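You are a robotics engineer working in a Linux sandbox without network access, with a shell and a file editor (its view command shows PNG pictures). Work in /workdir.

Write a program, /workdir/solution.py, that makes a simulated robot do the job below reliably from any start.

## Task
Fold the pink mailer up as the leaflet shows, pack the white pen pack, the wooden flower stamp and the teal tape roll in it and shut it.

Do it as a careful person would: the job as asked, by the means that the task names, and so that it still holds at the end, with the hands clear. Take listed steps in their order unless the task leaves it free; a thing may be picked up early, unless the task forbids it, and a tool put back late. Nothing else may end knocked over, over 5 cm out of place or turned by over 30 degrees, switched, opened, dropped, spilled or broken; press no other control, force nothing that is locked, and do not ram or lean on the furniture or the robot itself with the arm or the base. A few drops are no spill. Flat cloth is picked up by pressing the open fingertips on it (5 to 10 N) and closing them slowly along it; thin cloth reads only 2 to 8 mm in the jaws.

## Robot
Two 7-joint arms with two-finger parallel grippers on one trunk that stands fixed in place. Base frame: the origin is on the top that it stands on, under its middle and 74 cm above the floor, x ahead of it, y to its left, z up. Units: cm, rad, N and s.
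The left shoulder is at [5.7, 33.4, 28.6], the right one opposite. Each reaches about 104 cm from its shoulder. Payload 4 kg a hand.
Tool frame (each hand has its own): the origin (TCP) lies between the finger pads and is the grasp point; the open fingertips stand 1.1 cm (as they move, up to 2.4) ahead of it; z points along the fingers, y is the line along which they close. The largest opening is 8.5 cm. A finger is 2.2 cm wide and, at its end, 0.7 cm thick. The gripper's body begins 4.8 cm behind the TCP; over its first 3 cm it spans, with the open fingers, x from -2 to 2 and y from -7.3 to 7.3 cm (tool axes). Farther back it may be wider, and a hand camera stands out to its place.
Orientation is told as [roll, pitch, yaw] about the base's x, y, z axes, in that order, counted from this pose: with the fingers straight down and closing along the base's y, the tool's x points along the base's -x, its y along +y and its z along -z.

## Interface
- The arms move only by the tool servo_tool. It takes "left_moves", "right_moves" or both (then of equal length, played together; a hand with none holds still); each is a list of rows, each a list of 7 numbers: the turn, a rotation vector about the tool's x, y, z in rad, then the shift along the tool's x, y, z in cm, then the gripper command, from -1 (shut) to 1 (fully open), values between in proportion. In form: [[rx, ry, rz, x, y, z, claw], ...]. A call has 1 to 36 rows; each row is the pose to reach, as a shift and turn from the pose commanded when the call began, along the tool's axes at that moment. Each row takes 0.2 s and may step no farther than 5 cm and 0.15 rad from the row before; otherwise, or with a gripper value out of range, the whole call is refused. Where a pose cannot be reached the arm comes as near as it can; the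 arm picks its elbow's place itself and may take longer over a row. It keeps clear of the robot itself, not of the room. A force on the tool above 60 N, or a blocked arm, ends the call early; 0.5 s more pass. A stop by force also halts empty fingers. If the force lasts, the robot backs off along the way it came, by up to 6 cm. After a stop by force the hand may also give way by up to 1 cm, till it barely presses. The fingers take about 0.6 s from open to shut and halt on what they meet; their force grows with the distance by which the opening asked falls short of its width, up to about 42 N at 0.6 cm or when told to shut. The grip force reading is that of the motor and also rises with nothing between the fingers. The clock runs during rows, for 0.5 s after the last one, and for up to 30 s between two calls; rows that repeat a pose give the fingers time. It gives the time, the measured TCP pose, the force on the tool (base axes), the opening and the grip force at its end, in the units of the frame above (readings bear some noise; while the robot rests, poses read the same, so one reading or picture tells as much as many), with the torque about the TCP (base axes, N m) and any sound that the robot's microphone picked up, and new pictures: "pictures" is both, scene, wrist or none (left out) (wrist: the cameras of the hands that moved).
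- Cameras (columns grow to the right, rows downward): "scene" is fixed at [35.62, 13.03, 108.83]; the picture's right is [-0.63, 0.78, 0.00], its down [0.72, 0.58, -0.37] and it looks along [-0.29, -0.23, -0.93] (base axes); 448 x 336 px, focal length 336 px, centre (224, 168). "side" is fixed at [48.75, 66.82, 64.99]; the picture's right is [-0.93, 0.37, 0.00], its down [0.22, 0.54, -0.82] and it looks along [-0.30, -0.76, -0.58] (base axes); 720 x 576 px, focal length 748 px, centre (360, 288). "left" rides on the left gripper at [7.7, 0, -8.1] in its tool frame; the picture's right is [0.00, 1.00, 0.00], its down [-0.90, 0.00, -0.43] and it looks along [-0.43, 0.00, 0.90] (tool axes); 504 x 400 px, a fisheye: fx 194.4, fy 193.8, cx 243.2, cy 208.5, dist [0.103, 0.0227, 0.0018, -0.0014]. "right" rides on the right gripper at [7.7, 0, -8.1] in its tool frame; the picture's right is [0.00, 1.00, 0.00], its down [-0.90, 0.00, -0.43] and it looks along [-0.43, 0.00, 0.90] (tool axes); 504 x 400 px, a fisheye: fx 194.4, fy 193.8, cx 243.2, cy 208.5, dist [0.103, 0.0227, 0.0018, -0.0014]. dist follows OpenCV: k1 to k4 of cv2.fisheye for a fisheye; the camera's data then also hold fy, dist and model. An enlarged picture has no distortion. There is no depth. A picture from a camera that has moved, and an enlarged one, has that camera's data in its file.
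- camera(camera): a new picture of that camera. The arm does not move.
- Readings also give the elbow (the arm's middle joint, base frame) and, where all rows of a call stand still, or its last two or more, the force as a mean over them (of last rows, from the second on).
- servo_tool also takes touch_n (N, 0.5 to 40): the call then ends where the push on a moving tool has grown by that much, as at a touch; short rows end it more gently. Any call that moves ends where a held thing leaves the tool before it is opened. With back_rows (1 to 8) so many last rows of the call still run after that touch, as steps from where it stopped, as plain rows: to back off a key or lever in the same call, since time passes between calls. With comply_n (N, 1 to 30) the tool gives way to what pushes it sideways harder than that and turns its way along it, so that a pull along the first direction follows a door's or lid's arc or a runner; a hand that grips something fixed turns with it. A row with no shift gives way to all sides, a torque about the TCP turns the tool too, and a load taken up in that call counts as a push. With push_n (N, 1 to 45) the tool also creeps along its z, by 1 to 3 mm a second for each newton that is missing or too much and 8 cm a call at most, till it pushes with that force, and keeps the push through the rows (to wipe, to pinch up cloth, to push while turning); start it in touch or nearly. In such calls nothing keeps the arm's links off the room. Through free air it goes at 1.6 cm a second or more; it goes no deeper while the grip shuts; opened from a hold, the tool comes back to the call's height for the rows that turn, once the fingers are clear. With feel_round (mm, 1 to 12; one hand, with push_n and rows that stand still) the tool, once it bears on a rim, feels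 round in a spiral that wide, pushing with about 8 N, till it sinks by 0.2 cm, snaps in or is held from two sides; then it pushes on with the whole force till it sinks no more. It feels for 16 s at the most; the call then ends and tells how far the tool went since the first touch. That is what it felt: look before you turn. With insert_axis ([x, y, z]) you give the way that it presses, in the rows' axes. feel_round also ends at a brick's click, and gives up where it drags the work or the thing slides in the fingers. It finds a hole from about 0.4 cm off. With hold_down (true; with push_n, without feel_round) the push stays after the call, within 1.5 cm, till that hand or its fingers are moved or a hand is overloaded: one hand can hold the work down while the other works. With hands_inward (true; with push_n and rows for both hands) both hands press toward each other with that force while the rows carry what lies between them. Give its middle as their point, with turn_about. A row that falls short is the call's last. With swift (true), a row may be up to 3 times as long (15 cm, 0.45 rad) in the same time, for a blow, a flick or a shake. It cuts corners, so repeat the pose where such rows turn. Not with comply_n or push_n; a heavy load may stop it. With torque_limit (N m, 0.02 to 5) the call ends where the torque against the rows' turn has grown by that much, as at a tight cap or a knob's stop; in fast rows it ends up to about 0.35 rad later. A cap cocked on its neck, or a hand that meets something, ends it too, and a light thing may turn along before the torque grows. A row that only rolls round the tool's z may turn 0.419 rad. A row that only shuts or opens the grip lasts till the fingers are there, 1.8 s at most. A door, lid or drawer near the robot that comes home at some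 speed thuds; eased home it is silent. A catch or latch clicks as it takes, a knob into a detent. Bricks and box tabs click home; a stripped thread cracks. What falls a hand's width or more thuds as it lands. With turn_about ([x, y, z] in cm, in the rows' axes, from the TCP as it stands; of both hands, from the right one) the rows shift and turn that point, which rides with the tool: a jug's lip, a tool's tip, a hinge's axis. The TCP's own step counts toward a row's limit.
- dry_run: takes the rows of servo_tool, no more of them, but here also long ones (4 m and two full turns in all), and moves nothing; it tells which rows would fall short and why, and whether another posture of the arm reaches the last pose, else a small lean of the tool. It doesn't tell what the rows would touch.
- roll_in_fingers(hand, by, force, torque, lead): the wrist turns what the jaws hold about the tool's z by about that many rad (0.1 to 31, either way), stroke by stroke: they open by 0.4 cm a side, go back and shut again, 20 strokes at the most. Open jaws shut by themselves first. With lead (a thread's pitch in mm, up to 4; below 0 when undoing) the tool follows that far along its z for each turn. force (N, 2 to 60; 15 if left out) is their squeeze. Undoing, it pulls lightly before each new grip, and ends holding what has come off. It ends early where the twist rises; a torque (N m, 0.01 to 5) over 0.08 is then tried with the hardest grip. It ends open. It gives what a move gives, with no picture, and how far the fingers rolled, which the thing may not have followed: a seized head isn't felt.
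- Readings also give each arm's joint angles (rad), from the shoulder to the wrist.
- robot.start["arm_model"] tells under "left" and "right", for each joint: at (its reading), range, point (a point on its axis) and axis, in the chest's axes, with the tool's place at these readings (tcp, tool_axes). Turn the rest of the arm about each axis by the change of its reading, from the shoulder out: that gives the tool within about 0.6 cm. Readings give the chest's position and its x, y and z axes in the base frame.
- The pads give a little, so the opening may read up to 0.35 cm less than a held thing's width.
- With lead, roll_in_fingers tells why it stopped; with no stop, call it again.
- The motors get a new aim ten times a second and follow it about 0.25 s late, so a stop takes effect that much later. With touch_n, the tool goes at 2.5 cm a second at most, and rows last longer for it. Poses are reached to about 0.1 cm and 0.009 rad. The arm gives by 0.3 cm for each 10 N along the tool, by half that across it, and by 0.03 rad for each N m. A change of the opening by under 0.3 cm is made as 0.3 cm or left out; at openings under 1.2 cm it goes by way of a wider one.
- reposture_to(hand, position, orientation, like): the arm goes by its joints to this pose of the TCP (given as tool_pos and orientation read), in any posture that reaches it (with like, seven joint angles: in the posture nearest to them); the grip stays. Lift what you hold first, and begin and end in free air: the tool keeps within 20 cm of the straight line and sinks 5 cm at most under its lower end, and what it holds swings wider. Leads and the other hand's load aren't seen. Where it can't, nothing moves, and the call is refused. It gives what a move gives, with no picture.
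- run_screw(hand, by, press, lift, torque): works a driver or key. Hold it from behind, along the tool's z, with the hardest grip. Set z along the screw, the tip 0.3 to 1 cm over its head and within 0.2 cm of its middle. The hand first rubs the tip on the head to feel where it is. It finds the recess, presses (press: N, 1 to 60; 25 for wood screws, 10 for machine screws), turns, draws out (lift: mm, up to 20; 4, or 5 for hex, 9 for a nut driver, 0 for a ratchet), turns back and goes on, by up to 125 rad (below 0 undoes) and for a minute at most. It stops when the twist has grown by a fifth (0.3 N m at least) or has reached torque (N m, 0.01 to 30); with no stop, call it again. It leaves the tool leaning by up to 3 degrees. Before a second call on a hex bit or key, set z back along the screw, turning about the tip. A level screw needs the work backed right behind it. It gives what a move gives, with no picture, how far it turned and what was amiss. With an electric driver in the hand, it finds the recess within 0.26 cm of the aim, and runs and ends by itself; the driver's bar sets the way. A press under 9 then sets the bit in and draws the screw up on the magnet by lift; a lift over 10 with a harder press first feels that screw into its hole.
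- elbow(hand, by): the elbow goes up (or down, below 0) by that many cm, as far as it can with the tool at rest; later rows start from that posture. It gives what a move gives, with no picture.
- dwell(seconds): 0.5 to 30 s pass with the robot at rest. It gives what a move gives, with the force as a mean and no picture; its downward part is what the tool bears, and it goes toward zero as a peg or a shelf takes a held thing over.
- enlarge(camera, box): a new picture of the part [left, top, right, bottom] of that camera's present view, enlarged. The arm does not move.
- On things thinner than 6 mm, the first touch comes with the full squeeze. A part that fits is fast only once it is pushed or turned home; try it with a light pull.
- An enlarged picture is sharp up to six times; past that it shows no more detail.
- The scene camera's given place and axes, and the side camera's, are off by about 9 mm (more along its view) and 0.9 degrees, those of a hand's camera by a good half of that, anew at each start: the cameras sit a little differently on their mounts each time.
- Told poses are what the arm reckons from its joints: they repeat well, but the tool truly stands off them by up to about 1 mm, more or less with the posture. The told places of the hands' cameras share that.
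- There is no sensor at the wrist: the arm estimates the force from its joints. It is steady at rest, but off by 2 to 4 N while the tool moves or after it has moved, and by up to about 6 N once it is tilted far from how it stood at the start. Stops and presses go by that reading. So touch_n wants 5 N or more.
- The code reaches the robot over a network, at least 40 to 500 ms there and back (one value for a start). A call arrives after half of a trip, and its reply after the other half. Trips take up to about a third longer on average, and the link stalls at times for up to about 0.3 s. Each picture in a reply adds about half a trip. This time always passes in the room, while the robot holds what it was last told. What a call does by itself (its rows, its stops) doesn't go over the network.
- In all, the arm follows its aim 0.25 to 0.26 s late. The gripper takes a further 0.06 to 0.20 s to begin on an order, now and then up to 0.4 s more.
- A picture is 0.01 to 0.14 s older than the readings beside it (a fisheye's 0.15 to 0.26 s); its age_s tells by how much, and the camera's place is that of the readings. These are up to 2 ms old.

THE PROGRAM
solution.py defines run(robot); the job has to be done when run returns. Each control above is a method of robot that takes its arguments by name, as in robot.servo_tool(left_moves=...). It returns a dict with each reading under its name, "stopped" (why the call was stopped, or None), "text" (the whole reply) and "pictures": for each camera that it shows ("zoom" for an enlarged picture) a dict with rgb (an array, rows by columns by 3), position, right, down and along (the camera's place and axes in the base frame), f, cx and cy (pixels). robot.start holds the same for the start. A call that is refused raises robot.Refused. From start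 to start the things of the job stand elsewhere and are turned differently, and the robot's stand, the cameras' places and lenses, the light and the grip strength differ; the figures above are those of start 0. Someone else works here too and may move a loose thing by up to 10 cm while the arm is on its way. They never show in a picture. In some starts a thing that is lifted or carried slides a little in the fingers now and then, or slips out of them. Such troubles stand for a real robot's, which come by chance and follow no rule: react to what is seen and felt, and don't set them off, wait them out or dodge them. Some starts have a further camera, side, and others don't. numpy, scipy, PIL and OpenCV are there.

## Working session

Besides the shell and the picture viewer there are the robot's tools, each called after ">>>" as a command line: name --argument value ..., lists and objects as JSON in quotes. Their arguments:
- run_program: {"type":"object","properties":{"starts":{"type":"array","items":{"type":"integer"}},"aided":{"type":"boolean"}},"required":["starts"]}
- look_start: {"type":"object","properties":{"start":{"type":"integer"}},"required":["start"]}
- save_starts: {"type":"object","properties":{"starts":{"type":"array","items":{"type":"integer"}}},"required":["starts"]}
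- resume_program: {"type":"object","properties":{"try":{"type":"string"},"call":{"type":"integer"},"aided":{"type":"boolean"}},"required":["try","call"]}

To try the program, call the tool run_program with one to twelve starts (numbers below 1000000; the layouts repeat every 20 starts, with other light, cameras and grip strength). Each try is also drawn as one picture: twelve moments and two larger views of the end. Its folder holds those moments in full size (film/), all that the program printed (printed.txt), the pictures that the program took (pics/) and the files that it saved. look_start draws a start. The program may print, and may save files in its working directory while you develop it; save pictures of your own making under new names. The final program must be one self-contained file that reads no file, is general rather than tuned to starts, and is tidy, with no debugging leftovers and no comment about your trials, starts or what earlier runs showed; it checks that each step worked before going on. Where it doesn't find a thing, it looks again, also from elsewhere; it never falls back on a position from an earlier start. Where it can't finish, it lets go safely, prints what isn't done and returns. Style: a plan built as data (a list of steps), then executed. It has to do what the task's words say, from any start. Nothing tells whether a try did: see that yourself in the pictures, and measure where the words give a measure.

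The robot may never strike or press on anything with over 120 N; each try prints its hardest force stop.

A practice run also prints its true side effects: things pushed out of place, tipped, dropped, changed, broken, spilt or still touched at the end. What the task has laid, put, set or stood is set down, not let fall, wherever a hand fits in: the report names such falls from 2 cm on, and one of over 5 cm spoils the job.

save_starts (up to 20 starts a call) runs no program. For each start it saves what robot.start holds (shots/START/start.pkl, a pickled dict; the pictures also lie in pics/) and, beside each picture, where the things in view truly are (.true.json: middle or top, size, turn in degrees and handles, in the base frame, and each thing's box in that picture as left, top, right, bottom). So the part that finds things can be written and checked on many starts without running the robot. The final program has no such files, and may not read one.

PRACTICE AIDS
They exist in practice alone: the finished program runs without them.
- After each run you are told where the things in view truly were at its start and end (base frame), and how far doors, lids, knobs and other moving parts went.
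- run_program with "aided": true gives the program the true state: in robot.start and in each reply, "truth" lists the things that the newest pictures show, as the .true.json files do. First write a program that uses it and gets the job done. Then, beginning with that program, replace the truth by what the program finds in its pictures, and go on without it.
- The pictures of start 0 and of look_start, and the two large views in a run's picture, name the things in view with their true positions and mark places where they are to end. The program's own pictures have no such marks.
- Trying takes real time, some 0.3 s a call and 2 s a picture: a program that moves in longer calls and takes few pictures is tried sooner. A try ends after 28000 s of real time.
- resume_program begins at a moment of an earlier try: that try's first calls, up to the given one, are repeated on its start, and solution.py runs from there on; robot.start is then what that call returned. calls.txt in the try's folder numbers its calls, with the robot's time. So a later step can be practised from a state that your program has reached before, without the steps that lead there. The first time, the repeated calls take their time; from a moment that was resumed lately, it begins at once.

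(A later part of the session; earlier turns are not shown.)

```bash
cd /workdir && ls && wc -l src/* && cat build.sh final.sh && cat src/a_core.py
```

```text
build.sh
e1.py
e2.py
e3.py
e4.py
e5.py
e6.py
ed.py
fake.py
final.sh
k1.py
k2.py
k3.py
last.sh
lib0.py
log.txt
main.py
mkstarts.py
mont.py
noside.py
pics
rect.py
rs.py
runs
shots
show.sh
solution.py
src
st.sh
start0
sum.sh
t1.py
t10.py
t11.py
t12.py
t13.py
t2.py
t3.py
t4.py
t5.py
t6.py
t7.py
t8.py
t9.py
tab.py
v
vt.py
  221 src/a_core.py
  143 src/c_shapes.py
  204 src/e_eyes.py
  683 src/m_job.py
   13 src/n_run.py.final
   13 src/run_main.txt
    1 src/y_starts.py
  169 src/z_dev.py
   19 src/zz_run.py
 1466 total
cat src/a_core.py $(ls src/[b-y]_*.py) src/z_dev.py src/zz_run.py main.py > solution.py && python3 -c "import ast;ast.parse(open('solution.py').read())"
cat src/a_core.py src/c_shapes.py src/e_eyes.py src/m_job.py src/n_run.py.final > solution.py; sed -i "/^ *Dev\./d" solution.py; python3 -m pyflakes solution.py 2>/dev/null; python3 -c "import solution"; wc -l solution.py
"""Fold the pink mailer, pack the pen pack, the stamp and the tape roll in it, and shut it.

Lengths are in cm and angles in degrees. The mailer's own frame has its origin on the table under
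the middle of its floor, u along the floor's long side, v toward the lid and z up.
"""
import re
from collections import Counter, namedtuple
from contextlib import suppress
from itertools import product

import cv2
import numpy as np
from scipy import linalg, ndimage
from scipy.spatial.transform import Rotation

# ---------------------------------------------------------------- geometry

X, Y, Z = np.eye(3)
HANDS = ("left", "right")
DOWN = np.diag([-1.0, 1.0, -1.0])
FULL = 8.5
UPPER_ARM, FOREARM, WRIST = 42.1, 31.4, 31.0
MIRROR = {"left": -1, "right": 1}
SWIVEL = {"left": (-35, 55), "right": (0, 55)}
HOME = {"left": (32, 12, 22), "right": (44, -32, 20)}
BRISK = {"step": 8.0, "twist": 20.0, "swift": True}
Pose = namedtuple("Pose", "p R gap")


class Failed(Exception):
    """A step could not be done."""


def require(condition, otherwise):
    if not condition:
        raise Failed(otherwise)


def vec(*a):
    return np.array(a, float)


def unit(v):
    return np.asarray(v, float) / np.linalg.norm(v)


def sin(a):
    return np.sin(np.radians(a))


def cos(a):
    return np.cos(np.radians(a))


def wrap(a):
    return (a + 180) % 360 - 180


def azimuth(v):
    return np.degrees(np.arctan2(v[1], v[0]))


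def turn(rotvec):
    """The rotation matrix of a rotation vector in degrees."""
    return cv2.Rodrigues(np.radians(np.asarray(rotvec, float)))[0]


def tool(camera, lean_u=0.0, lean_v=0.0):
    """Tool axes with the camera toward that azimuth and the hand leaning toward +u and +v."""
    return turn(vec(-lean_v, lean_u, 0)) @ turn(Z * (camera + 180)) @ DOWN


def tool_angles(R):
    """The inverse of tool()."""
    up = -R[:, 2]
    lean = up[:2] * np.degrees(np.arccos(np.clip(up[2], -1, 1))) / max(np.hypot(*up[:2]), 1e-9)
    return vec(azimuth(turn(vec(lean[1], -lean[0], 0)) @ R[:, 0]), *lean)


def reach(gap):
    """How far the fingertips stand ahead of the TCP at this opening."""
    return float(np.interp(gap, [0, 2, 4, 6, 7.5, FULL], [2.4, 2.38, 2.2, 1.85, 1.45, 1.1]))


# ---------------------------------------------------------------- arms


class Arms:
    """Moves the hands through poses given in the base frame."""

    def __init__(self, robot):
        self.robot = robot
        self.last = robot.start
        self.heard = ""
        self.aim = {hand: self.measured(hand) for hand in HANDS}
        chest = vec(*self.last["chest position"])
        self.shoulder = {"left": chest + vec(5.7, 33.4, 0), "right": chest + vec(5.7, -33.4, 0)}

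    def call(self, name, **arguments):
        try:
            reply = getattr(self.robot, name)(**arguments)
        except self.robot.Refused as why:
            raise Failed(f"{name} was refused: {why}") from why
        if "left_tool_pos" in reply:
            self.last = reply
        self.heard += " ".join(re.findall(r"heard: .*", reply["text"]))
        return reply

    def measured(self, hand):
        R = Rotation.from_euler("xyz", self.last[hand + "_orientation"]).as_matrix() @ DOWN
        gap = float(np.clip(self.last[hand + "_gripper_width"], 0, FULL))
        return Pose(vec(*self.last[hand + "_tool_pos"]), R, gap)

    def force(self, hand):
        return vec(*self.last[hand + "_wrist_force"])

    def move(self, paths, step=4.0, twist=8.0, laden=False, **options):
        """Run each hand through its list of poses, in rows of at most that shift and turn.

        Returns whether a touch that was asked for ended the move. Any other stop is a failure, except that
        card may slide off the fingers of a hand that is not laden.
        """
        rows = {hand: [] for hand in paths}
        now = dict(self.aim)
        for k in range(max(map(len, paths.values()))):
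            goal = {hand: path[min(k, len(path) - 1)] for hand, path in paths.items()}
            spin = {h: Rotation.from_matrix(now[h].R.T @ goal[h].R).as_rotvec(degrees=True) for h in goal}
            need = max(max(np.linalg.norm(goal[h].p - now[h].p) / step, np.linalg.norm(spin[h]) / twist) for h in goal)
            for t in np.linspace(0, 1, max(int(np.ceil(need - 1e-6)), 1) + 1)[1:]:
                for h, g in goal.items():
                    rows[h].append(Pose(now[h].p + t * (g.p - now[h].p), now[h].R @ turn(t * spin[h]), g.gap))
            now.update(goal)
        first, total = 0, max(map(len, rows.values()))
        while first < total:
            part = {hand: rows[hand][first:first + 36] for hand in rows}
            moves = {hand + "_moves": [self.row(self.aim[hand], pose) for pose in part[hand]] for hand in part}
            reply = self.call("servo_tool", **moves, **options)
            why = reply["stopped"] or ("out of reach" if "out of reach" in reply["text"] else None)
            for hand, poses in part.items():
                self.aim[hand] = poses[-1]
                if why or "push_n" in options:
                    self.aim[hand] = self.measured(hand)._replace(gap=poses[-1].gap)
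            if why and not laden and "left the tool" in reply["text"]:
                done = first + int(re.search(r"row (\d+)", reply["text"]).group(1)) - 1
                return self.move({hand: rows[hand][done:] for hand in rows}, step, twist, **options)
            if why and "touch_n" in options and "left the tool" not in reply["text"]:
                return True
            if why:
                raise Failed(why)
            first += 36
        return False

    @staticmethod
    def row(start, pose):
        spin = Rotation.from_matrix(start.R.T @ pose.R).as_rotvec()
        return [*map(float, spin), *map(float, start.R.T @ (pose.p - start.p)), 2 * pose.gap / FULL - 1]

    def swivel(self, hand):
        """How far the elbow is swung outward from its highest place."""
        pose = self.aim[hand]
        n = unit(pose.p - WRIST * pose.R[:, 2] - self.shoulder[hand])
        up, elbow = unit(Z - n[2] * n), vec(*self.last[hand + "_elbow"]) - self.shoulder[hand]
        return MIRROR[hand] * azimuth((elbow @ up, elbow @ np.cross(n, up)))

    def posture(self, hand, pose, swivel):
        """The joint angles that reach the pose with the elbow swung outward by that much."""
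        line = pose.p - WRIST * pose.R[:, 2] - self.shoulder[hand]
        d, n = np.linalg.norm(line), unit(line)
        up = turn(n * MIRROR[hand] * swivel) @ unit(Z - n[2] * n)
        along = np.clip((UPPER_ARM ** 2 + d ** 2 - FOREARM ** 2) / (2 * UPPER_ARM * d), -1, 1)
        upper = along * n + np.sqrt(1 - along ** 2) * up
        R, joints = np.eye(3), []
        for link in (upper, unit(line - UPPER_ARM * upper), pose.R[:, 2]):
            local = R.T @ link
            spin, bend = azimuth(local), np.degrees(np.arccos(np.clip(local[2], -1, 1)))
            joints += [-MIRROR[hand] * spin, bend]
            R = R @ turn(Z * spin) @ turn(Y * bend)
        return vec(-joints[0], *joints[1:], -MIRROR[hand] * azimuth(-R.T @ pose.R[:, 0]))

    def travel(self, hand, goal, height=0.0, laden=False):
        """Take a hand through free air: up to that height, across, and down to the goal.

        An empty hand makes a turn that would swing the elbow too far by the joints, at its home.
        """
        start, end = (q._replace(p=vec(*q.p[:2], max(q.p[2], height))) for q in (self.aim[hand], goal))
        low, high = SWIVEL[hand]
        roll = self.posture(hand, end, 0)[6] - self.posture(hand, start, 0)[6]
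        if not laden and abs(roll) > (120 if low < self.swivel(hand) + 0.42 * roll < high else 35):
            self.go_home(hand, goal.R, height)
            start = self.aim[hand]._replace(p=vec(*HOME[hand][:2], max(HOME[hand][2], height)))
        self.move({hand: [start, end, goal]}, **({"laden": True} if laden else BRISK))

    def strain(self, hand, *poses):
        """A measure of how awkward it is for an arm to go from its home through these poses."""
        poses = (poses[0]._replace(p=vec(*HOME[hand])), *poses)
        joints = np.array([self.posture(hand, pose, np.mean(SWIVEL[hand])) for pose in poses])
        spans = vec(*[np.linalg.norm(q.p - WRIST * q.R[:, 2] - self.shoulder[hand]) for q in poses[1:]])
        rolls = np.abs(np.diff(joints[:, 6]))
        excess = np.r_[np.abs(joints[:, 5]) - 105, np.abs(joints[:, 6]) - 145, 5 * (np.abs(spans - 46) - 18), rolls - 100]
        return 10 * np.maximum(excess, 0).sum() + rolls.sum() + spans.sum()

    def go_home(self, hand, R=None, height=0.0):
        """Take a hand out of the way, leaning less as it goes, and give it these tool axes there."""
        now = self.aim[hand]
        camera, *lean = tool_angles(now.R)
        home = Pose(vec(*HOME[hand][:2], max(HOME[hand][2], height)), tool(camera, *np.clip(lean, -20, 20)), now.gap)
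        self.move({hand: [now._replace(p=vec(*now.p[:2], max(now.p[2], height))), home]}, **BRISK)
        if R is not None:
            self.reposture(hand, home._replace(R=R))

    def reposture(self, hand, pose):
        """Take a hand to a pose by the joints. A hand that leans outward keeps its elbow high, clear of the room."""
        leans_out = MIRROR[hand] * pose.R[1, 2] > 0.45
        joints = self.posture(hand, pose, 5 if leans_out else np.mean(SWIVEL[hand]))
        reply = self.call("reposture_to", hand=hand, position=pose.p.tolist(), like=np.radians(joints).tolist(),
                          orientation=Rotation.from_matrix(pose.R @ DOWN).as_euler("xyz").tolist())
        self.aim[hand] = self.measured(hand)._replace(gap=pose.gap) if reply["stopped"] else pose
        require(not reply["stopped"], reply["stopped"])

    def wait(self, seconds):
        self.call("dwell", seconds=seconds)
```

```bash
cd /workdir && cat src/m_job.py | sed -n 1,420p
```

```text
# ---------------------------------------------------------------- the job

TRIES = 4
OTHER = {"left": "right", "right": "left"}
WORKER = {1: "left", -1: "right"}
NAIL = vec(-1.1, 0, 0)
SQUEEZE = 0.8
BULK = ((0, 3.6, 1.7, 1.8), (0, -3.6, 1.7, 1.8), (0, 6, -6, 2.5), (0, -6, -6, 2.5), (8.2, 0, -10, 4), (3, 0, -18, 8))
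LOOKOUT = {"right": Pose(vec(32, -26, 20), tool(150), FULL), "left": Pose(vec(32, 8, 20), tool(195), FULL)}
ROUND = [Pose(vec(x, y, z), tool(camera), FULL) for x, y, z, camera in ((42, 18, 22, -25), (30, 14, 16, -10), (50, 8, 18, -60), (42, -8, 24, 0))]
PARK = Pose(vec(46, 38, 26), tool(0), FULL)
BENCH = {"crease": (31, -19, 75), "back": (24, -19, 68), 1: (27.6, -19.7, 77.5), -1: (26, -8, 104), "pack": (26, -11, 96)}

Grasp = namedtuple("Grasp", "thing hand flip way")
Grip = namedtuple("Grip", "width along axes flips held play")
Berth = namedtuple("Berth", "u v tilt lean ways")
GRIPS = {PEN: Grip(4.4, 4.5, tool(0, 13), (0, 180), PEN_OVER_BOX, 2.2),
         STAMP: Grip(5.0, 0, tool(270, 0, -15), (0, 180), STAMP, 1.2),
         TAPE: Grip(4.4, 0, tool(270, 0, -15), range(0, 360, 15), TAPE, 1.2)}
BERTHS = {PEN: Berth(0, -1.5, -13, 9, (0, 180)), STAMP: Berth(3.3, 2.8, -14, 0, [0]), TAPE: Berth(-3.5, 2.6, 13, 0, [0])}


def polar(hinge, outward, angle, radius, behind=0.0):
    """A point on a panel folded by that angle, that far from its hinge and behind its middle plane."""
    return (hinge + outward * (radius * cos(angle) + behind * sin(angle))
            + Z * (radius * sin(angle) - behind * cos(angle)))


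def eased(count):
    """So many shares of a way, close together at its start and end."""
    return sin(np.linspace(0, 90, int(count))) ** 2


def place_of(state):
    return vec(state["x"], state["y"], state["yaw"])


def apart(a, b):
    """Roughly how far a thing's parts move between two places."""
    return np.hypot(np.linalg.norm(vec(*a)[:2] - b[:2]), 0.2 * wrap(a[2] - b[2]))


class Job:
    """The steps of the job, and what is known of the mailer as they go."""

    def __init__(self, robot):
        self.arms = Arms(robot)
        self.eyes = Eyes(self.arms)
        self.state = {"x": 22.0, "y": -5.0, "yaw": 0.0}
        self.locked = set()
        self.pressing = None
        self.pinching = None
        self.carrying = None
        self.unpacked = list(BERTHS)
        self.tried = Counter()

    # ------------------------------------------------------------ poses and small moves

    @property
    def place(self):
        return place_of(self.state)

    def point(self, point, place=None):
        """A point of the mailer in the base frame."""
        x, y, yaw = self.place if place is None else place
        return vec(x, y, 0) + turn(Z * yaw) @ vec(*point)

    def at(self, point, R, gap=0.0, spot=(0, 0, 0), place=None):
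        """The pose that puts a spot of the hand, counted from between its fingertips, on a point of the mailer."""
        place = self.place if place is None else place
        return Pose(self.point(point - R @ (vec(*spot) + Z * reach(gap)), place), turn(Z * place[2]) @ R, gap)

    def local(self, point):
        """A point of the base frame in the mailer's frame."""
        return turn(-Z * self.place[2]) @ (point - self.point(0 * Z))

    def where(self, hand, spot=(0, 0, 0)):
        """Where that spot of a hand is in the mailer's frame."""
        q = self.arms.measured(hand)
        return self.local(q.p + q.R @ (vec(*spot) + Z * reach(q.gap)))

    def swung(self, pose, pivot, rotvec):
        """A pose turned about a point of the mailer."""
        pivot, M = self.point(pivot), turn(turn(Z * self.place[2]) @ rotvec)
        return Pose(pivot + M @ (pose.p - pivot), M @ pose.R, pose.gap)

    def go(self, hand, *poses, **options):
        return self.arms.move({hand: list(poses)}, **options)

    def rise(self, hand, by, gap=None):
        q = self.arms.aim[hand]
        self.go(hand, Pose(q.p + Z * by, q.R, q.gap if gap is None else gap))

    def withdraw(self, hand, by):
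        q = self.arms.aim[hand]
        self.go(hand, q._replace(p=q.p - by * q.R[:, 2]))

    def bearing(self, point, R, gap, above):
        """The pose at which the lowest corner of the spread fingertips is that far above a point."""
        return self.at(vec(*point) + Z * (above + 1.1 * abs(R[2, 0])), R, gap)

    def approach(self, hand, goal, height, **options):
        """Take a hand to a pose near the mailer, and follow the mailer if it has been moved meanwhile."""
        for _ in range(4):
            before = self.place
            self.arms.travel(hand, goal(), height)
            self.observe(**options)
            if apart(before, self.place) < 1.2:
                return
        raise Failed("the mailer does not lie still")

    def press(self, hand, point, R, force, height, gap=FULL, **options):
        """Hold the mailer down at a point with spread fingertips."""
        if self.pressing == hand:
            return
        self.approach(hand, lambda: self.bearing(point, R, gap, 4), height, **options)
        self.go(hand, *[self.bearing(point, R, gap, z) for z in (2, 0.4, -0.1, -0.4)])
        q = self.arms.aim[hand]
        self.go(hand, *[q] * 4, push_n=force, hold_down=True, insert_axis=(-q.R[2]).tolist())
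        self.pressing = hand
        self.observe()

    def release(self):
        """Take the hand that holds the mailer off it."""
        if self.pressing:
            hand, self.pressing = self.pressing, None
            self.rise(hand, 2.5)
            self.arms.aim[hand] = self.arms.measured(hand)._replace(gap=self.arms.aim[hand].gap)
        elif self.pinching:
            hand, self.pinching = self.pinching, None
            self.rise(hand, 0, 3.2)
            self.withdraw(hand, 7)

    def pinch(self, hand, pose):
        """Shut the fingers on a panel."""
        self.go(hand, pose)
        require(0.12 < self.arms.measured(hand).gap < 0.7, "the fingers missed the card")

    def slide(self, goal, *escort):
        """Slide the mailer along the table by its pinched wall. The other hand may come along."""
        shift, spin = (goal - self.place) * (1, 1, 0), wrap(goal[2] - self.place[2])
        paths = {hand: [] for hand in (self.pinching, *escort)}
        for share, hand in product(eased(6 + apart(goal, self.place)), paths):
            q = self.swung(self.arms.aim[hand], 0 * Z, Z * share * spin)
            paths[hand].append(q._replace(p=q.p + share * shift))
        self.arms.move(paths, laden=True)
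        self.state.update(zip(("x", "y", "yaw"), goal))

    def swing_front(self, angle):
        """Turn the pinched front wall about its crease to that angle."""
        q, by = self.arms.aim[self.pinching], angle - self.state["front"]
        self.go(self.pinching, *[self.swung(q, (0, -5.15, 0.1), -X * by * share) for share in eased(abs(by) / 6 + 2)])
        self.state["front"] = angle

    # ------------------------------------------------------------ looking

    def observe(self, expected=(), learn=False, radius=12):
        """Measure the mailer's place, which may be off by that radius, and then the folds that are not locked."""
        state, doubt = {**self.state, **dict(expected)}, {"x": 3, "y": 3, "yaw": 10}
        views = self.eyes.look(self.point((0, 6, 3)), 17 + radius)
        guesses = [state]
        if not (self.pressing or self.pinching):
            for a in range(-180, 180, 45) if radius > 20 else [0]:
                guesses += self.eyes.search(views, Mailer, state, radius, range(a - 24, a + 25, 4), radius / 24)
        best = max((self.eyes.fit(views, Mailer, g, doubt, radius / 8, learn) for g in guesses), key=lambda f: f.support)
        loose = [name for name in FOLDS if name in state and name not in self.locked]
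        if loose:
            state = best.state
            for name in loose:
                if name in (*dict(expected), "back", "lid"):
                    state = self.eyes.sweep(views, Mailer, state, name)
            best = self.eyes.fit(views, Mailer, state, {**doubt, **dict.fromkeys(loose, 4)}, 0.6)
        require(best.support > 100, "the mailer is not to be seen")
        self.state, self.eyes.errors, self.eyes.trust = best.state, best.errors, best.trust
        return best

    def survey(self):
        """Find the flat mailer, and learn the cameras' errors from views of it with the hands in several poses."""
        for hand, pose in LOOKOUT.items():
            self.arms.reposture(hand, pose)
        self.observe(learn=True, radius=32)
        self.arms.go_home("right", tool(self.state["yaw"] - 90))
        self.arms.go_home("left", tool(0))
        self.observe(learn=True)

    # ------------------------------------------------------------ front and back wall

    def hold_floor(self):
        """Hold the flat floor down, to that side of the other hand which leaves the right shoulder free."""
        self.press("left", (8 if self.state["yaw"] > 90 else -1.5, 0, CARD), tool(270, 0, 12), 32, 16, learn="front" not in self.state)

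    def pry_front(self):
        """Raise the front wall by its free edge: a fingertip presses on the edge and follows its arc."""
        hinge, R, length = vec(3, -5.15, CARD / 2), tool(270), 7.25

        def on(angle, radius, shift=0 * Z):
            return self.at(polar(hinge, -Y, angle, radius, CARD / 2) + shift, R, 0, NAIL)

        self.hold_floor()
        self.arms.travel("right", on(0, length + 0.8, 4 * Z), 14)
        self.go("right", *[on(0, length + r, z * Z) for r, z in ((0.8, 3), (0.8, 0.6), (0.8, -0.05), (0.4, -0.05))])
        free, radius = self.arms.force("right"), length - 0.6
        for _ in range(4):
            self.go("right", on(0, radius, -0.05 * Z), step=0.3)
            push = (free - self.arms.force("right")) @ turn(Z * self.place[2]) @ Y
            if push > 11:
                break
            radius -= min(0.45, (14 - push) / 18)
        edge = (hinge - self.where("right", NAIL))[1]
        arc = [on(a, edge - 0.3 * sin(a), Y * (edge - radius) * cos(a)) for a in (1, 3, 6, 10, 15, 20, 26, 33, 40, 48)]
        self.go("right", *arc)
        self.go("right", on(35, 10))
        self.observe({"front": 26})
        require(self.state["front"] > 15, "the front wall lies flat")

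    def crease_back(self):
        """Break the back wall's crease: with that wall held flat, tilt the floor up by the front wall."""
        R = tool(0, 0, -35)
        grip = polar(vec(3.5, -5.15, CARD / 2), -Y, 55, 4.2)
        self.hold_floor()
        under = [self.at((3.5, v, z), R, 4.5, (0, 2.25, 0)) for v, z in ((-15, 2.5), (-13.8, 0.75), (-12.5, 0.75), (-11.5, 0.8))]
        self.arms.travel("right", under[0])
        self.go("right", *under[1:], self.at(grip, R, 4.5), step=1.5)
        self.pinch("right", self.at(grip, R))
        self.release()
        self.pinching, self.state["front"] = "right", 55
        self.slide(BENCH["crease"], "left")
        self.go("left", *[self.at(p, tool(270, 0, 12), FULL) for p in ((self.where("left")[0] + 3.5, 3.5, 8), (12, 3.5, 14))])
        self.arms.go_home("left", tool(165))
        self.arms.travel("left", self.at((10, 8, 14), tool(90), FULL))
        self.press("left", (3, 10, CARD), tool(90), 20, 0)
        flat = self.arms.aim["right"]

        def tilted(angle):
            return self.swung(self.swung(flat, (0, -5.15, CARD / 2), X * 0.8 * angle), (0, 5.15, CARD / 2), -X * angle)

        self.go("right", *[tilted(a) for a in range(5, 81, 5)], laden=True)
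        self.arms.wait(2)
        self.release()
        self.go("left", self.at((3, 14, 22), tool(90)), self.at((-2, 28, 22), tool(90)))
        self.go("right", *[tilted(a) for a in (*range(70, 0, -10), 3, 0)], laden=True)
        self.slide(BENCH["back"])
        self.swing_front(32)
        self.observe({"back": 35})
        self.release()
        require(self.state["back"] > 25, "the back wall lies flat")

    def raise_back(self):
        """Fold the back wall far over the floor, so that it springs back to upright."""
        def on(angle, radius, lean=30, u=0):
            return self.at(polar(vec(u, 5.15, CARD / 2), Y, angle, radius, CARD / 2), tool(90, 0, lean), 0, NAIL)

        R = tool(270, 0, -46)
        self.press("right", (1, -3.4, CARD), R, 25, 8)
        self.arms.travel("left", on(50, 27, 0, -4), 0 if self.where("left")[1] > 20 else 29)
        self.go("left", on(30, 25.5, 0, -4), on(30, 22, 0, -4), on(42, 22.5, 0, -4),
                on(55, 22, 0, -4), on(65, 21, 5, -3), on(80, 20, 15, -2))
        self.go("left", on(88, 18, 20, -1), on(92, 14, 25), on(95, 10), on(100, 6), step=2)
        self.go("left", *[on(a, 6) for a in (115, 130, 140, 146, 150, 153, 155)])
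        self.arms.wait(6)
        self.go("left", *[on(a, 6) for a in (130, 112, 100, 94, 88, 80)], on(65, 7), on(65, 8, 25, 19), on(75, 16, 0, 22))
        self.release()
        self.go("right", self.at((-2, -14, 8), R, FULL))
        self.arms.go_home("left", tool(350))
        self.observe({"front": 33, "back": 85})
        require(self.state["back"] > 68, "the back wall does not stand")

    def hold_front(self, s):
        """Hold the front wall upright with one hand, where the other can work at the end s."""
        hand = OTHER[WORKER[s]]
        if self.pinching == hand:
            return
        if self.pinching:
            self.release()
            self.arms.go_home(WORKER[s], tool(10, 5, 30 * s))

        def on(radius, gap):
            angle = max(self.state["front"], 32)
            point = polar(vec(-6.2 * s, -5.15, 0.1), -Y, angle, radius)
            return self.at(point, turn(X * (90 - angle)) @ tool(90 - 90 * s, -6 * s), gap)

        self.approach(hand, lambda: on(9.5, 3.2), 10 if self.state["front"] < 50 else 14)
        self.go(hand, on(8.5, 3.2), on(3.8, 3.2))
        self.pinch(hand, on(3.8, 0))
        self.pinching, self.state["front"] = hand, max(self.state["front"], 32)
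        self.slide(BENCH[s])
        self.swing_front(90.5)
        self.observe({"front": 90})
        require(self.state["front"] > 84 and apart(self.place, BENCH[s]) < 2, "the front wall is not held upright")

    # ------------------------------------------------------------ the two ends

    def fold_ear(self, s, wall):
        """Fold a wall's ear far inward, so that it springs back to square."""
        hand, side = WORKER[s], 1 if wall == "back" else -1
        self.hold_front(s)

        def on(angle, radius):
            along, ahead = vec(s * cos(angle), -side * sin(angle), 0), vec(-s * sin(angle), -side * cos(angle), 0)
            point = vec(9 * s, 5.55 if side > 0 else -5.15, 1.7) + radius * along - ahead * (0.15 + 1.1 * abs(cos(angle)))
            return self.at(point, tool(270, 48 * s, -0.5 * max(angle - 135, 0) * (side > 0)), 0, (0, 0.75 * s, 0))

        arc = [(-15, 4.1), (5, 3.9), (25, 3.7), (45, 3.4), (70, 3.2), (90, 3.2), (105, 3.4), (120, 3.7), (135, 4), (150, 4.2), (161, 4.2)]
        self.arms.travel(hand, self.at((17 * s, 0, 3), tool(270, 48 * s)), 0 if self.where(hand)[2] < 5 else 14)
        self.go(hand, on(-22, 7), on(-33, 4.3), *[on(*p) for p in arc])
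        self.arms.wait(4)
        self.go(hand, *[on(*p) for p in arc[:4:-1]], *[self.at(p, tool(270, 48 * s)) for p in ((14 * s, 2 * side, 2), (17 * s, 0, 3))])
        self.observe({(wall + " ear", s): 90})
        require(self.state[wall + " ear", s] > 78, "the ear stands out")

    def right_back(self, s):
        """Push the back wall upright by the lid, if it has sunk back."""
        hand, R = WORKER[s], tool(270, 30 * s, 16)
        if self.state["back"] < 84.5:
            self.hold_front(s)
            self.arms.travel(hand, self.at((17 * s, 0, 14), R))
            self.go(hand, *[self.at(p, R) for p in ((13 * s, 1, 18.5), (13 * s, 12, 18.5), (8 * s, 12, 14))])
            self.go(hand, *[self.at((7.5 * s, v, 14), R) for v in (10.5, 9.3, 8.3, 7.3, 6.5, 5.8, 5.3, 5.3, 5.6, 5.9, 6.2, 6.5, 6.8, 7.5, 9)])
            self.go(hand, self.at((13 * s, 9, 18.5), R), self.at((13 * s, 0, 18.5), R))
            self.observe({"back": 86})
        require(self.state["back"] > 82, "the back wall leans back")

    def roll_side(self, s):
        """Fold an end's wall up and its inner wall down over the ears, till the tab clicks into the floor."""
        hand, holder = WORKER[s], OTHER[WORKER[s]]

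        def under(outer, bend, lean, radius=5.3, gap=0.0):
            corner = polar(polar(vec(9.33 * s, -0.5, CARD / 2), X * s, outer, 7.3), X * s, outer + bend / 2, 0.68)
            point = polar(corner, X * s, outer + bend, radius, CARD / 2)
            return self.at(point, tool(270, lean * s), gap, (0, s * (gap / 2 + 0.7), 0))

        def astride(lean, gap, z, tip=22.0, back=0.0):
            return self.at((s * (9.45 + back), tip / 8 - 0.5, z), tool(270, lean * s, -tip), gap, (0, -s * gap / 2, 0))

        if ("outer", s) in self.locked:
            return
        self.hold_front(s)
        self.arms.heard, creased = "", self.state.get(("outer", s), 0) > 30
        if creased:
            self.right_back(s)
            self.arms.travel(hand, astride(48, 7.3, 4, 0, 9), 14)
        else:
            lift = [self.swung(self.arms.aim[holder], (-13 * s, 0, 0), -Y * s * a) for a in (0, 0.5, 2, 4.5, 7, 8.5, 9)]
            self.arms.travel(hand, under(10, 0, 40, 10))
            self.go(holder, *lift[1:], laden=True)
            self.go(hand, under(12, 0, 40))
            self.go(holder, *lift[-2::-1], laden=True)
            self.observe({("outer", s): 12})
            require(self.state["outer", s] > 5, "the finger is not under the wall")
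            self.go(hand, under(25, 15, 42), under(45, 28, 45), *[under(60, 42, 48, gap=g) for g in (0, 2, 4, 6, 7.3, 7.3)])
            self.go(hand, astride(48, 7.3, 6, 0, 4))
        self.go(hand, astride(48, 7.3, 4.7, 0, 1.5), astride(48, 7.3, 3, 0))
        for pose in ((38, 6.3, 3, 0), (28, 5.1, 3, 5), (18, 3.8, 3, 10), (9, 2.9, 2.7, 16)):
            self.go(hand, astride(*pose))
        self.go(hand, astride(2, 2.6, 2.3), astride(0, 2.6, 1.9))
        self.lock(("top", s), ("inner", s))
        self.go(hand, *[astride(0, gap, z) for gap, z in ((2.2, 2), (1.8, 2.15), (1.4, 2.3), (1, 2.45), (1, 2.6), (1, 2.75))])
        self.go(hand, *[astride(0, 1, z) for z in (2.2, 1.8, 1.5, 1.2)])
        for gap, z in ((0.4, 1.2), (0.4, 0.8), (1, 0.8), (0.4, 0.5), (0.4, 0.1), (1, 0.1), (0.4, -0.2)):
            if "click" in self.arms.heard or self.arms.force(hand)[2] > 40:
                break
            self.go(hand, astride(0, 1, z)._replace(gap=gap))
        if "click" in self.arms.heard:
            self.lock("front", "back", *[(name, s) for name in ("outer", "front ear", "back ear")])
        self.go(hand, *[astride(0, 1, z)._replace(gap=1.6) for z in (1.2, 1.0, 0.8)])
        self.go(hand, astride(0, 1, 2.2)._replace(gap=3))
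        self.rise(hand, 8)
        self.observe({("outer", s): 89.5})
        require(("outer", s) in self.locked, "the wall's tab has not clicked home")

    def lock(self, *folds):
        """Take these folds to be square from now on."""
        self.locked.update(folds)
        self.state.update(dict.fromkeys(folds, 89.5))

    # ------------------------------------------------------------ packing

    def set_down(self):
        """Leave the open box where both hands reach into it."""
        self.hold_front(-1)
        self.arms.go_home("right")
        self.slide(BENCH["pack"])
        self.release()
        self.observe()

    def seek(self, thing):
        """Look over the table, from one place after another, till the thing is found. Gives the states of all unpacked things."""
        start, glances = {"x": 30, "y": 8, "z": 0.8, "yaw": 0}, []
        for pose in ROUND:
            self.arms.travel("left", pose, 16)
            views = glances + self.eyes.look(foot_of(start), 34)
            states = {each: self.eyes.spot(views, each, start, 38) for each in self.unpacked}
            if certainty(views, thing, states[thing]) > 0.8:
                return states
            glances += views[-2:]
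        raise Failed(f"the {thing.name} is not to be seen")

    def track(self, hand, thing, state):
        """Measure a thing anew, with a hand near it. Gives how far it has moved."""
        views = self.eyes.look(foot_of(state), 16, [hand])
        new = self.eyes.spot(views, thing, state, 12)
        require(certainty(views, thing, new) > 0.25, f"the {thing.name} is not where it was")
        new["yaw"] = state["yaw"] + wrap(2 * (new["yaw"] - state["yaw"])) / 2 * (len(thing.turns) > 1)
        moved = np.abs(outline(thing, new) - outline(thing, state))[:, :2].max()
        state.update(new)
        return moved

    def taking(self, state, grasp, z, gap):
        """The pose of a grasp at its thing, with the fingertips at that height."""
        grip = GRIPS[grasp.thing]
        return self.at((grip.along, 0, z), grip.axes, gap, place=place_of(state) + Z * grasp.flip)

    def laying(self, grasp, hold, v, z, lean=0.0, gap=None):
        """The pose that has a thing, held at that point of it, that high over its berth.

        The thing is tilted, so that one end of it comes down on the floor while the hand clears the walls.
        """
        grip, berth = GRIPS[grasp.thing], BERTHS[grasp.thing]
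```

```bash
cd /workdir && cat src/m_job.py | sed -n 420,690p; cat src/n_run.py.final
```

```text
        grip, berth = GRIPS[grasp.thing], BERTHS[grasp.thing]
        T = turn(Z * grasp.way) @ turn(Y * berth.tilt)
        foot = vec(berth.u, v, CARD + z + grasp.thing.size[0] / 2 * abs(sin(berth.tilt)))
        pose = self.at(foot + T @ hold, turn(X * lean) @ T @ grip.axes, grip.width)
        return pose._replace(gap=gap or grip.width - SQUEEZE)

    def choose(self, thing, states):
        """The grasp that is easiest on the arm, clear of what stands near, and has not failed yet."""
        grip, others = GRIPS[thing], [outline(*each) for each in states.items() if each[0] is not thing]
        posts = [top + 7 * vec(cos(a), sin(a), 0) for top in (12 * Z, *self.arms.shoulder.values()) for a in range(0, 360, 10)]
        obstacles = np.concatenate([outline(Mailer, self.state), posts, *others])

        def cost(grasp):
            pose = self.taking(states[thing], grasp, 1.3, grip.width + 2)
            total = self.arms.strain(grasp.hand, pose, self.laying(grasp, grip.along * X, 0, 0)) + 50 * self.tried[grasp]
            for *spot, radius in BULK:
                offset = obstacles - pose.p - pose.R @ spot
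                total += 100 * (radius - np.hypot(*offset[offset[:, 2] > -radius].T[:2]).min(initial=radius))
            return total

        return min((Grasp(thing, *how) for how in product(HANDS, grip.flips, BERTHS[thing].ways)), key=cost)

    def porch(self, pose):
        """A pose by way of which a hand gets from that one to the mailer's front, clear of the upright lid."""
        u, v, _ = self.local(pose.p)
        return pose._replace(p=self.point((u, min(v, -8), 15)))

    def gripped(self, hand, thing):
        return abs(self.arms.measured(hand).gap - GRIPS[thing].width) < 0.4

    def is_packed(self, state):
        return (np.abs(self.local(foot_of(state))[:2]) < (8, 4.5)).all()

    def pack(self, thing):
        """Find a thing, take it and lay it in the box."""
        states = self.seek(thing)
        state, berth = states[thing], BERTHS[thing]
        if not self.is_packed(state):
            grasp = self.choose(thing, states)
            self.tried[grasp] += 1
            if grasp.hand == "right":
                self.arms.reposture("left", PARK)
            self.pick(thing, state, grasp)
            self.lay(thing, state, grasp)
            state.update(zip(("x", "y", "z", "yaw"), (*self.point((berth.u, berth.v, CARD)), self.state["yaw"])))
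            self.track(grasp.hand, thing, state)
            require(self.is_packed(state), f"the {thing.name} is not in the box")
            self.arms.go_home(grasp.hand)
        self.unpacked.remove(thing)

    def pick(self, thing, state, grasp):
        """Close in on a thing by stages, anew wherever it is seen to have moved, and grip it."""
        hand, width = grasp.hand, GRIPS[thing].width
        above = self.taking(state, grasp, 7.5, FULL)
        self.arms.go_home(hand, above.R)
        for pose in (self.porch(above), above):
            self.arms.travel(hand, pose, 15)
        for _ in range(4):
            self.track(hand, thing, state)
            self.arms.travel(hand, self.taking(state, grasp, 3.9, width + 2))
            if self.track(hand, thing, state) < 0.7:
                self.go(hand, self.taking(state, grasp, 3.3, width + 2))
                self.go(hand, self.taking(state, grasp, 0.2, width + 2), touch_n=7, step=0.3)
                ground = self.where(hand)[2] - 1.1 * abs(above.R[2, 0])
                if ground < 1.4:
                    state["z"] = ground
                    grip = self.taking(state, grasp, ground + 0.7, width)
                    self.go(hand, grip._replace(gap=width + 2))
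                    self.go(hand, grip._replace(gap=width - SQUEEZE))
                    if self.gripped(hand, thing):
                        return
                    self.rise(hand, 0, width + 2)
            self.rise(hand, 7.5 - self.where(hand)[2])
        raise Failed(f"the {thing.name} is not in the fingers")

    def lay(self, thing, state, grasp):
        """Carry the gripped thing over the box, see how it sits in the fingers, and set it down in its berth."""
        hand, berth, grip = grasp.hand, BERTHS[thing], self.arms.aim[grasp.hand]
        axes, across = turn(Z * (state["yaw"] + grasp.flip)), np.cross(grip.R[:, 1], Z)

        def over(*place):
            return self.laying(grasp, (across * (hold @ across) + Z * hold[2]) @ axes, *place)

        hold, self.carrying = self.point(self.where(hand)) - foot_of(state), (hand, thing, grip)
        view = self.eyes.glance(hand)
        self.go(hand, grip._replace(p=grip.p + 3 * Z), step=1, laden=True)
        self.observe()
        for pose in (self.porch(grip), over(-8, 9, berth.lean), over(-1, 9, berth.lean)):
            self.arms.travel(hand, pose, pose.p[2], laden=True)
        self.observe()
        view.picture = {**view.picture, "rgb": self.eyes.glance(hand).picture["rgb"]}
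        slid = self.eyes.shift(view, GRIPS[thing].held, state, across)
        hold = hold - across * (slid - np.clip(slid, -0.25, 0.25))
        Dev.held_log(thing, hand, hold, grip, slid)
        require(abs(slid) < GRIPS[thing].play, f"the {thing.name} sits badly in the fingers")
        entry = max(berth.v - 0.5, -0.6)
        self.go(hand, over(entry, 7, berth.lean), over(entry, 3.6, berth.lean), over(berth.v, 2.4), laden=True)
        require(self.gripped(hand, thing), f"the {thing.name} has slipped out")
        self.go(hand, over(berth.v, -0.1), touch_n=12, step=0.3, laden=True)
        gap, self.carrying = GRIPS[thing].width + 0.6, None
        self.rise(hand, 0, gap)
        q = self.arms.aim[hand]
        way_out = [over(v, z, berth.lean, gap) for v, z in ((max(berth.v - 1, -0.6), 4), (-1, 9), (-3, 10))]
        self.go(hand, q._replace(p=q.p - 2.5 * q.R[:, 2]), *way_out)
        self.observe()
        Dev.in_box(thing)

    def make_room(self):
        """Push the pen pack toward the front wall with spread fingers, and leave a gap there for the flap."""
        def on(v, z):
            return self.at((0, v, z), tool(270, 0, -15), 5)

        self.approach("left", lambda: on(0.5, 9.5), 14)
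        self.go("left", on(2, 6), on(3, 3))
        require(not self.go("left", on(3.1, 1.1), touch_n=8, step=0.5), "there is no room behind the pen pack")
        self.go("left", on(1.7, 1.1), on(1.7, 1.1), on(2.5, 1.3), step=0.3)
        self.go("left", on(2, 5), on(0, 11))
        self.observe()
        state = dict(zip(("x", "y", "z", "yaw"), (*self.point((0, -2, CARD)), self.state["yaw"])))
        Dev.in_box(PEN)
        require(self.track("left", PEN, state) < 1.5, "the pen pack lies askew")

    # ------------------------------------------------------------ the lid

    def fold_wing(self, s):
        """Fold a wing of the lid far inward, so that it springs back to square."""
        hand = WORKER[s]

        def on(angle, radius=5.0, z=13.2):
            along, ahead = vec(s * cos(angle), -sin(angle), 0), vec(-s * sin(angle), -cos(angle), 0)
            R = tool(270, 18 * s, -8 - angle / 16)
            back = 0.15 + 1.1 * abs(ahead @ R[:, 0]) + 0.75 * abs(ahead @ R[:, 1])
            return self.at(vec(8.17 * s, 5.35 + 0.6 * max(0, -cos(angle)), z) + radius * along - ahead * back, R)

        if s < 0:
            self.arms.go_home(hand, None, 16)
            self.hold_front(s)
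        else:
            self.hold_rim()
        self.arms.travel(hand, on(-22, 5.5, 18.5), 16)
        self.go(hand, on(-22), *[on(a) for a in np.linspace(0, 153, 14)])
        self.arms.wait(4)
        self.go(hand, *[on(a) for a in np.linspace(153, 60, 9)], on(55, 8))
        self.observe({("wing", s): 90})
        require(self.state["wing", s] > 80, "the wing stands out")

    def hold_rim(self):
        if self.pinching:
            self.release()
            self.go("left", self.at((16, -8, 14), tool(200, 15), 3))
        if not self.pressing:
            self.arms.travel("right", self.at((-13, -0.3, 12), tool(180, -20), 7))
        self.press("right", (-9.7, -0.3, 7.3), tool(180, -20), 30, 0, 7)

    def crease_flap(self):
        """Break the flap's crease by turning it in a pinch."""
        def on(lid, flap, radius=4.3, gap=0.0):
            point = polar(polar(vec(4.5, 5.2, 7.48), Y, 90 + lid, 10.02), Y, 90 + lid + flap, radius)
            return self.at(point, tool(180, 0, -lid - flap), gap)

        self.hold_rim()
        lid, flap = self.state.get("lid", 0), self.state.get("flap", 0)
        self.arms.travel("left", on(lid, flap, 9, 6), 26)
        self.go("left", on(lid, flap, gap=6))
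        self.pinch("left", on(lid, flap))
        self.go("left", *[on(lid + t * (-35 - lid), flap + t * (92 - flap)) for t in np.linspace(0, 1, 11)])
        self.arms.wait(2)
        self.go("left", on(-20, 75), on(-8, 60), on(3, 50))
        self.go("left", on(3, 50, gap=2.5))
        self.go("left", on(3, 50, 9, 2.5), self.at((4.5, 0, 25.4), tool(180, 0, -30)))
        self.observe({"lid": 0, "flap": 49})
        require(self.state["flap"] > 35, "the flap is not creased")

    def shut_lid(self):
        """Cap the ridge between lid and flap with the two fingers, steer the flap in, and press the lid home."""
        gap = 5.0

        def cap(lid, flap, radius, off=0.0):
            R, normal = tool(180, 10, min(0, 34 - lid)), vec(0, cos(lid + flap), sin(lid + flap))
            off += 0.15 + 1.1 * abs(normal @ R[:, 0]) + 0.7 * max(0, normal @ R[:, 1])
            point = polar(polar(vec(1.8, 5.15, 7.48), Y, 90 + lid, 10.02), Y, 90 + lid + flap, radius, off)
            return self.at(point, R, gap, (0, -gap / 2, 0))

        def on_lid(v, z, lean):
            return self.at((1.8, v, z), tool(180, 10, -lean), gap, (0, gap / 2, 0))

        self.hold_rim()
        self.arms.travel("left", cap(0, 50, 5.4, 3), 27)
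        self.go("left", cap(0, 50, 5.2), cap(1, 60, 5.1), cap(3, 70, 5), cap(5, 80, 4.8), cap(8, 90, 4.7), cap(18, 100, 4.6),
                cap(28, 110, 4.5), cap(38, 116, 4.4), cap(46, 116, 4.4), cap(54, 113, 4.3), cap(59, 111, 4.2), step=1)
        self.go("left", on_lid(-1.6, 10.4, 25), on_lid(-2.6, 9, 20), on_lid(-3.3, 8, 15), on_lid(-3.3, 7.5, 15), step=0.7)
        self.arms.wait(4)
        went_home = self.where("left")[2] < 7.25
        self.go("left", on_lid(-3.3, 9, 15), step=0.4)
        self.rise("left", 9)
        self.release()
        for hand in HANDS:
            self.arms.go_home(hand, None, 18)
        self.state["flap"] = 90
        self.observe({"lid": 90})
        require(went_home and self.state["lid"] > 80, "the lid is not shut")

    # ------------------------------------------------------------ mishaps

    def attempt(self, action, *arguments):
        """Do a step. Where it fails, free the hands, look at the mailer from their homes, and try again."""
        for count in range(1, TRIES + 1):
            try:
                if count > 1:
                    self.let_go(keep_hold=count < TRIES)
                    self.observe({name: self.state[name] for name in FOLDS if name in self.state}, radius=8 * count)
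                return action(self, *arguments)
            except Failed as why:
                if count == TRIES:
                    raise
                print(f"Trying again: {why}")

    def let_go(self, keep_hold=False):
        """Put back what is carried and take the hands home. One that holds the front wall upright may stay."""
        if self.carrying:
            hand, thing, grip = self.carrying
            if self.gripped(hand, thing):
                for pose in (self.porch(self.arms.aim[hand]), self.porch(grip), grip._replace(p=grip.p + 2.5 * Z)):
                    self.arms.travel(hand, pose, 15, laden=True)
                self.go(hand, grip, touch_n=6, step=0.3)
            self.carrying = None
        holder = self.pressing or self.pinching
        for hand in sorted(HANDS, key=lambda hand: hand == holder):
            gap = self.arms.measured(hand).gap
            if keep_hold and hand == self.pinching and self.state["front"] > 84 and 0.12 < gap < 0.7:
                continue
            with suppress(Failed):
                if hand == holder:
                    self.release()
                elif gap > self.arms.aim[hand].gap + 0.12:
                    self.rise(hand, 0, min(gap + 2, FULL))
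                if np.linalg.norm(self.arms.aim[hand].p[:2] - HOME[hand][:2]) > 3:
                    self.withdraw(hand, 5)
                self.arms.go_home(hand, None, 28 if self.where(hand)[1] > 4 else 16)
            if self.arms.aim[hand].p[2] > 12:
                self.arms.reposture(hand, Pose(vec(*HOME[hand]), tool(-20 * MIRROR[hand]), self.arms.aim[hand].gap))


ENDS = ((1, "first"), (-1, "second"))
PLAN = [
    ("find the mailer", Job.survey),
    ("pry up the front wall", Job.pry_front),
    ("crease the back wall", Job.crease_back),
    ("stand the back wall up", Job.raise_back),
    *[step for s, end in ENDS for step in (
        (f"hold the front wall up for the {end} end", Job.hold_front, s),
        (f"fold in the {end} front ear", Job.fold_ear, s, "front"),
        (f"fold in the {end} back ear", Job.fold_ear, s, "back"),
        (f"right the back wall for the {end} end", Job.right_back, s),
        (f"roll the {end} side wall over its ears", Job.roll_side, s))],
    ("set the open box ready", Job.set_down),
    ("pack the white pen pack", Job.pack, PEN),
    ("make room beside the pen pack", Job.make_room),
    ("pack the wooden flower stamp", Job.pack, STAMP),
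    ("pack the teal tape roll", Job.pack, TAPE),
    *[(f"fold in the {end} wing", Job.fold_wing, -s) for s, end in ENDS],
    ("crease the flap", Job.crease_flap),
    ("shut the lid", Job.shut_lid),
]


def run(robot):
    job = Job(robot)
    for k, (what, action, *arguments) in enumerate(PLAN):
        try:
            job.attempt(action, *arguments)
        except Failed as why:
            print(f"Could not {what}: {why}. Not done: {'; '.join(step[0] for step in PLAN[k:])}.")
            with suppress(Failed):
                job.let_go()
            return
    print("The mailer is folded, packed and shut.")
```

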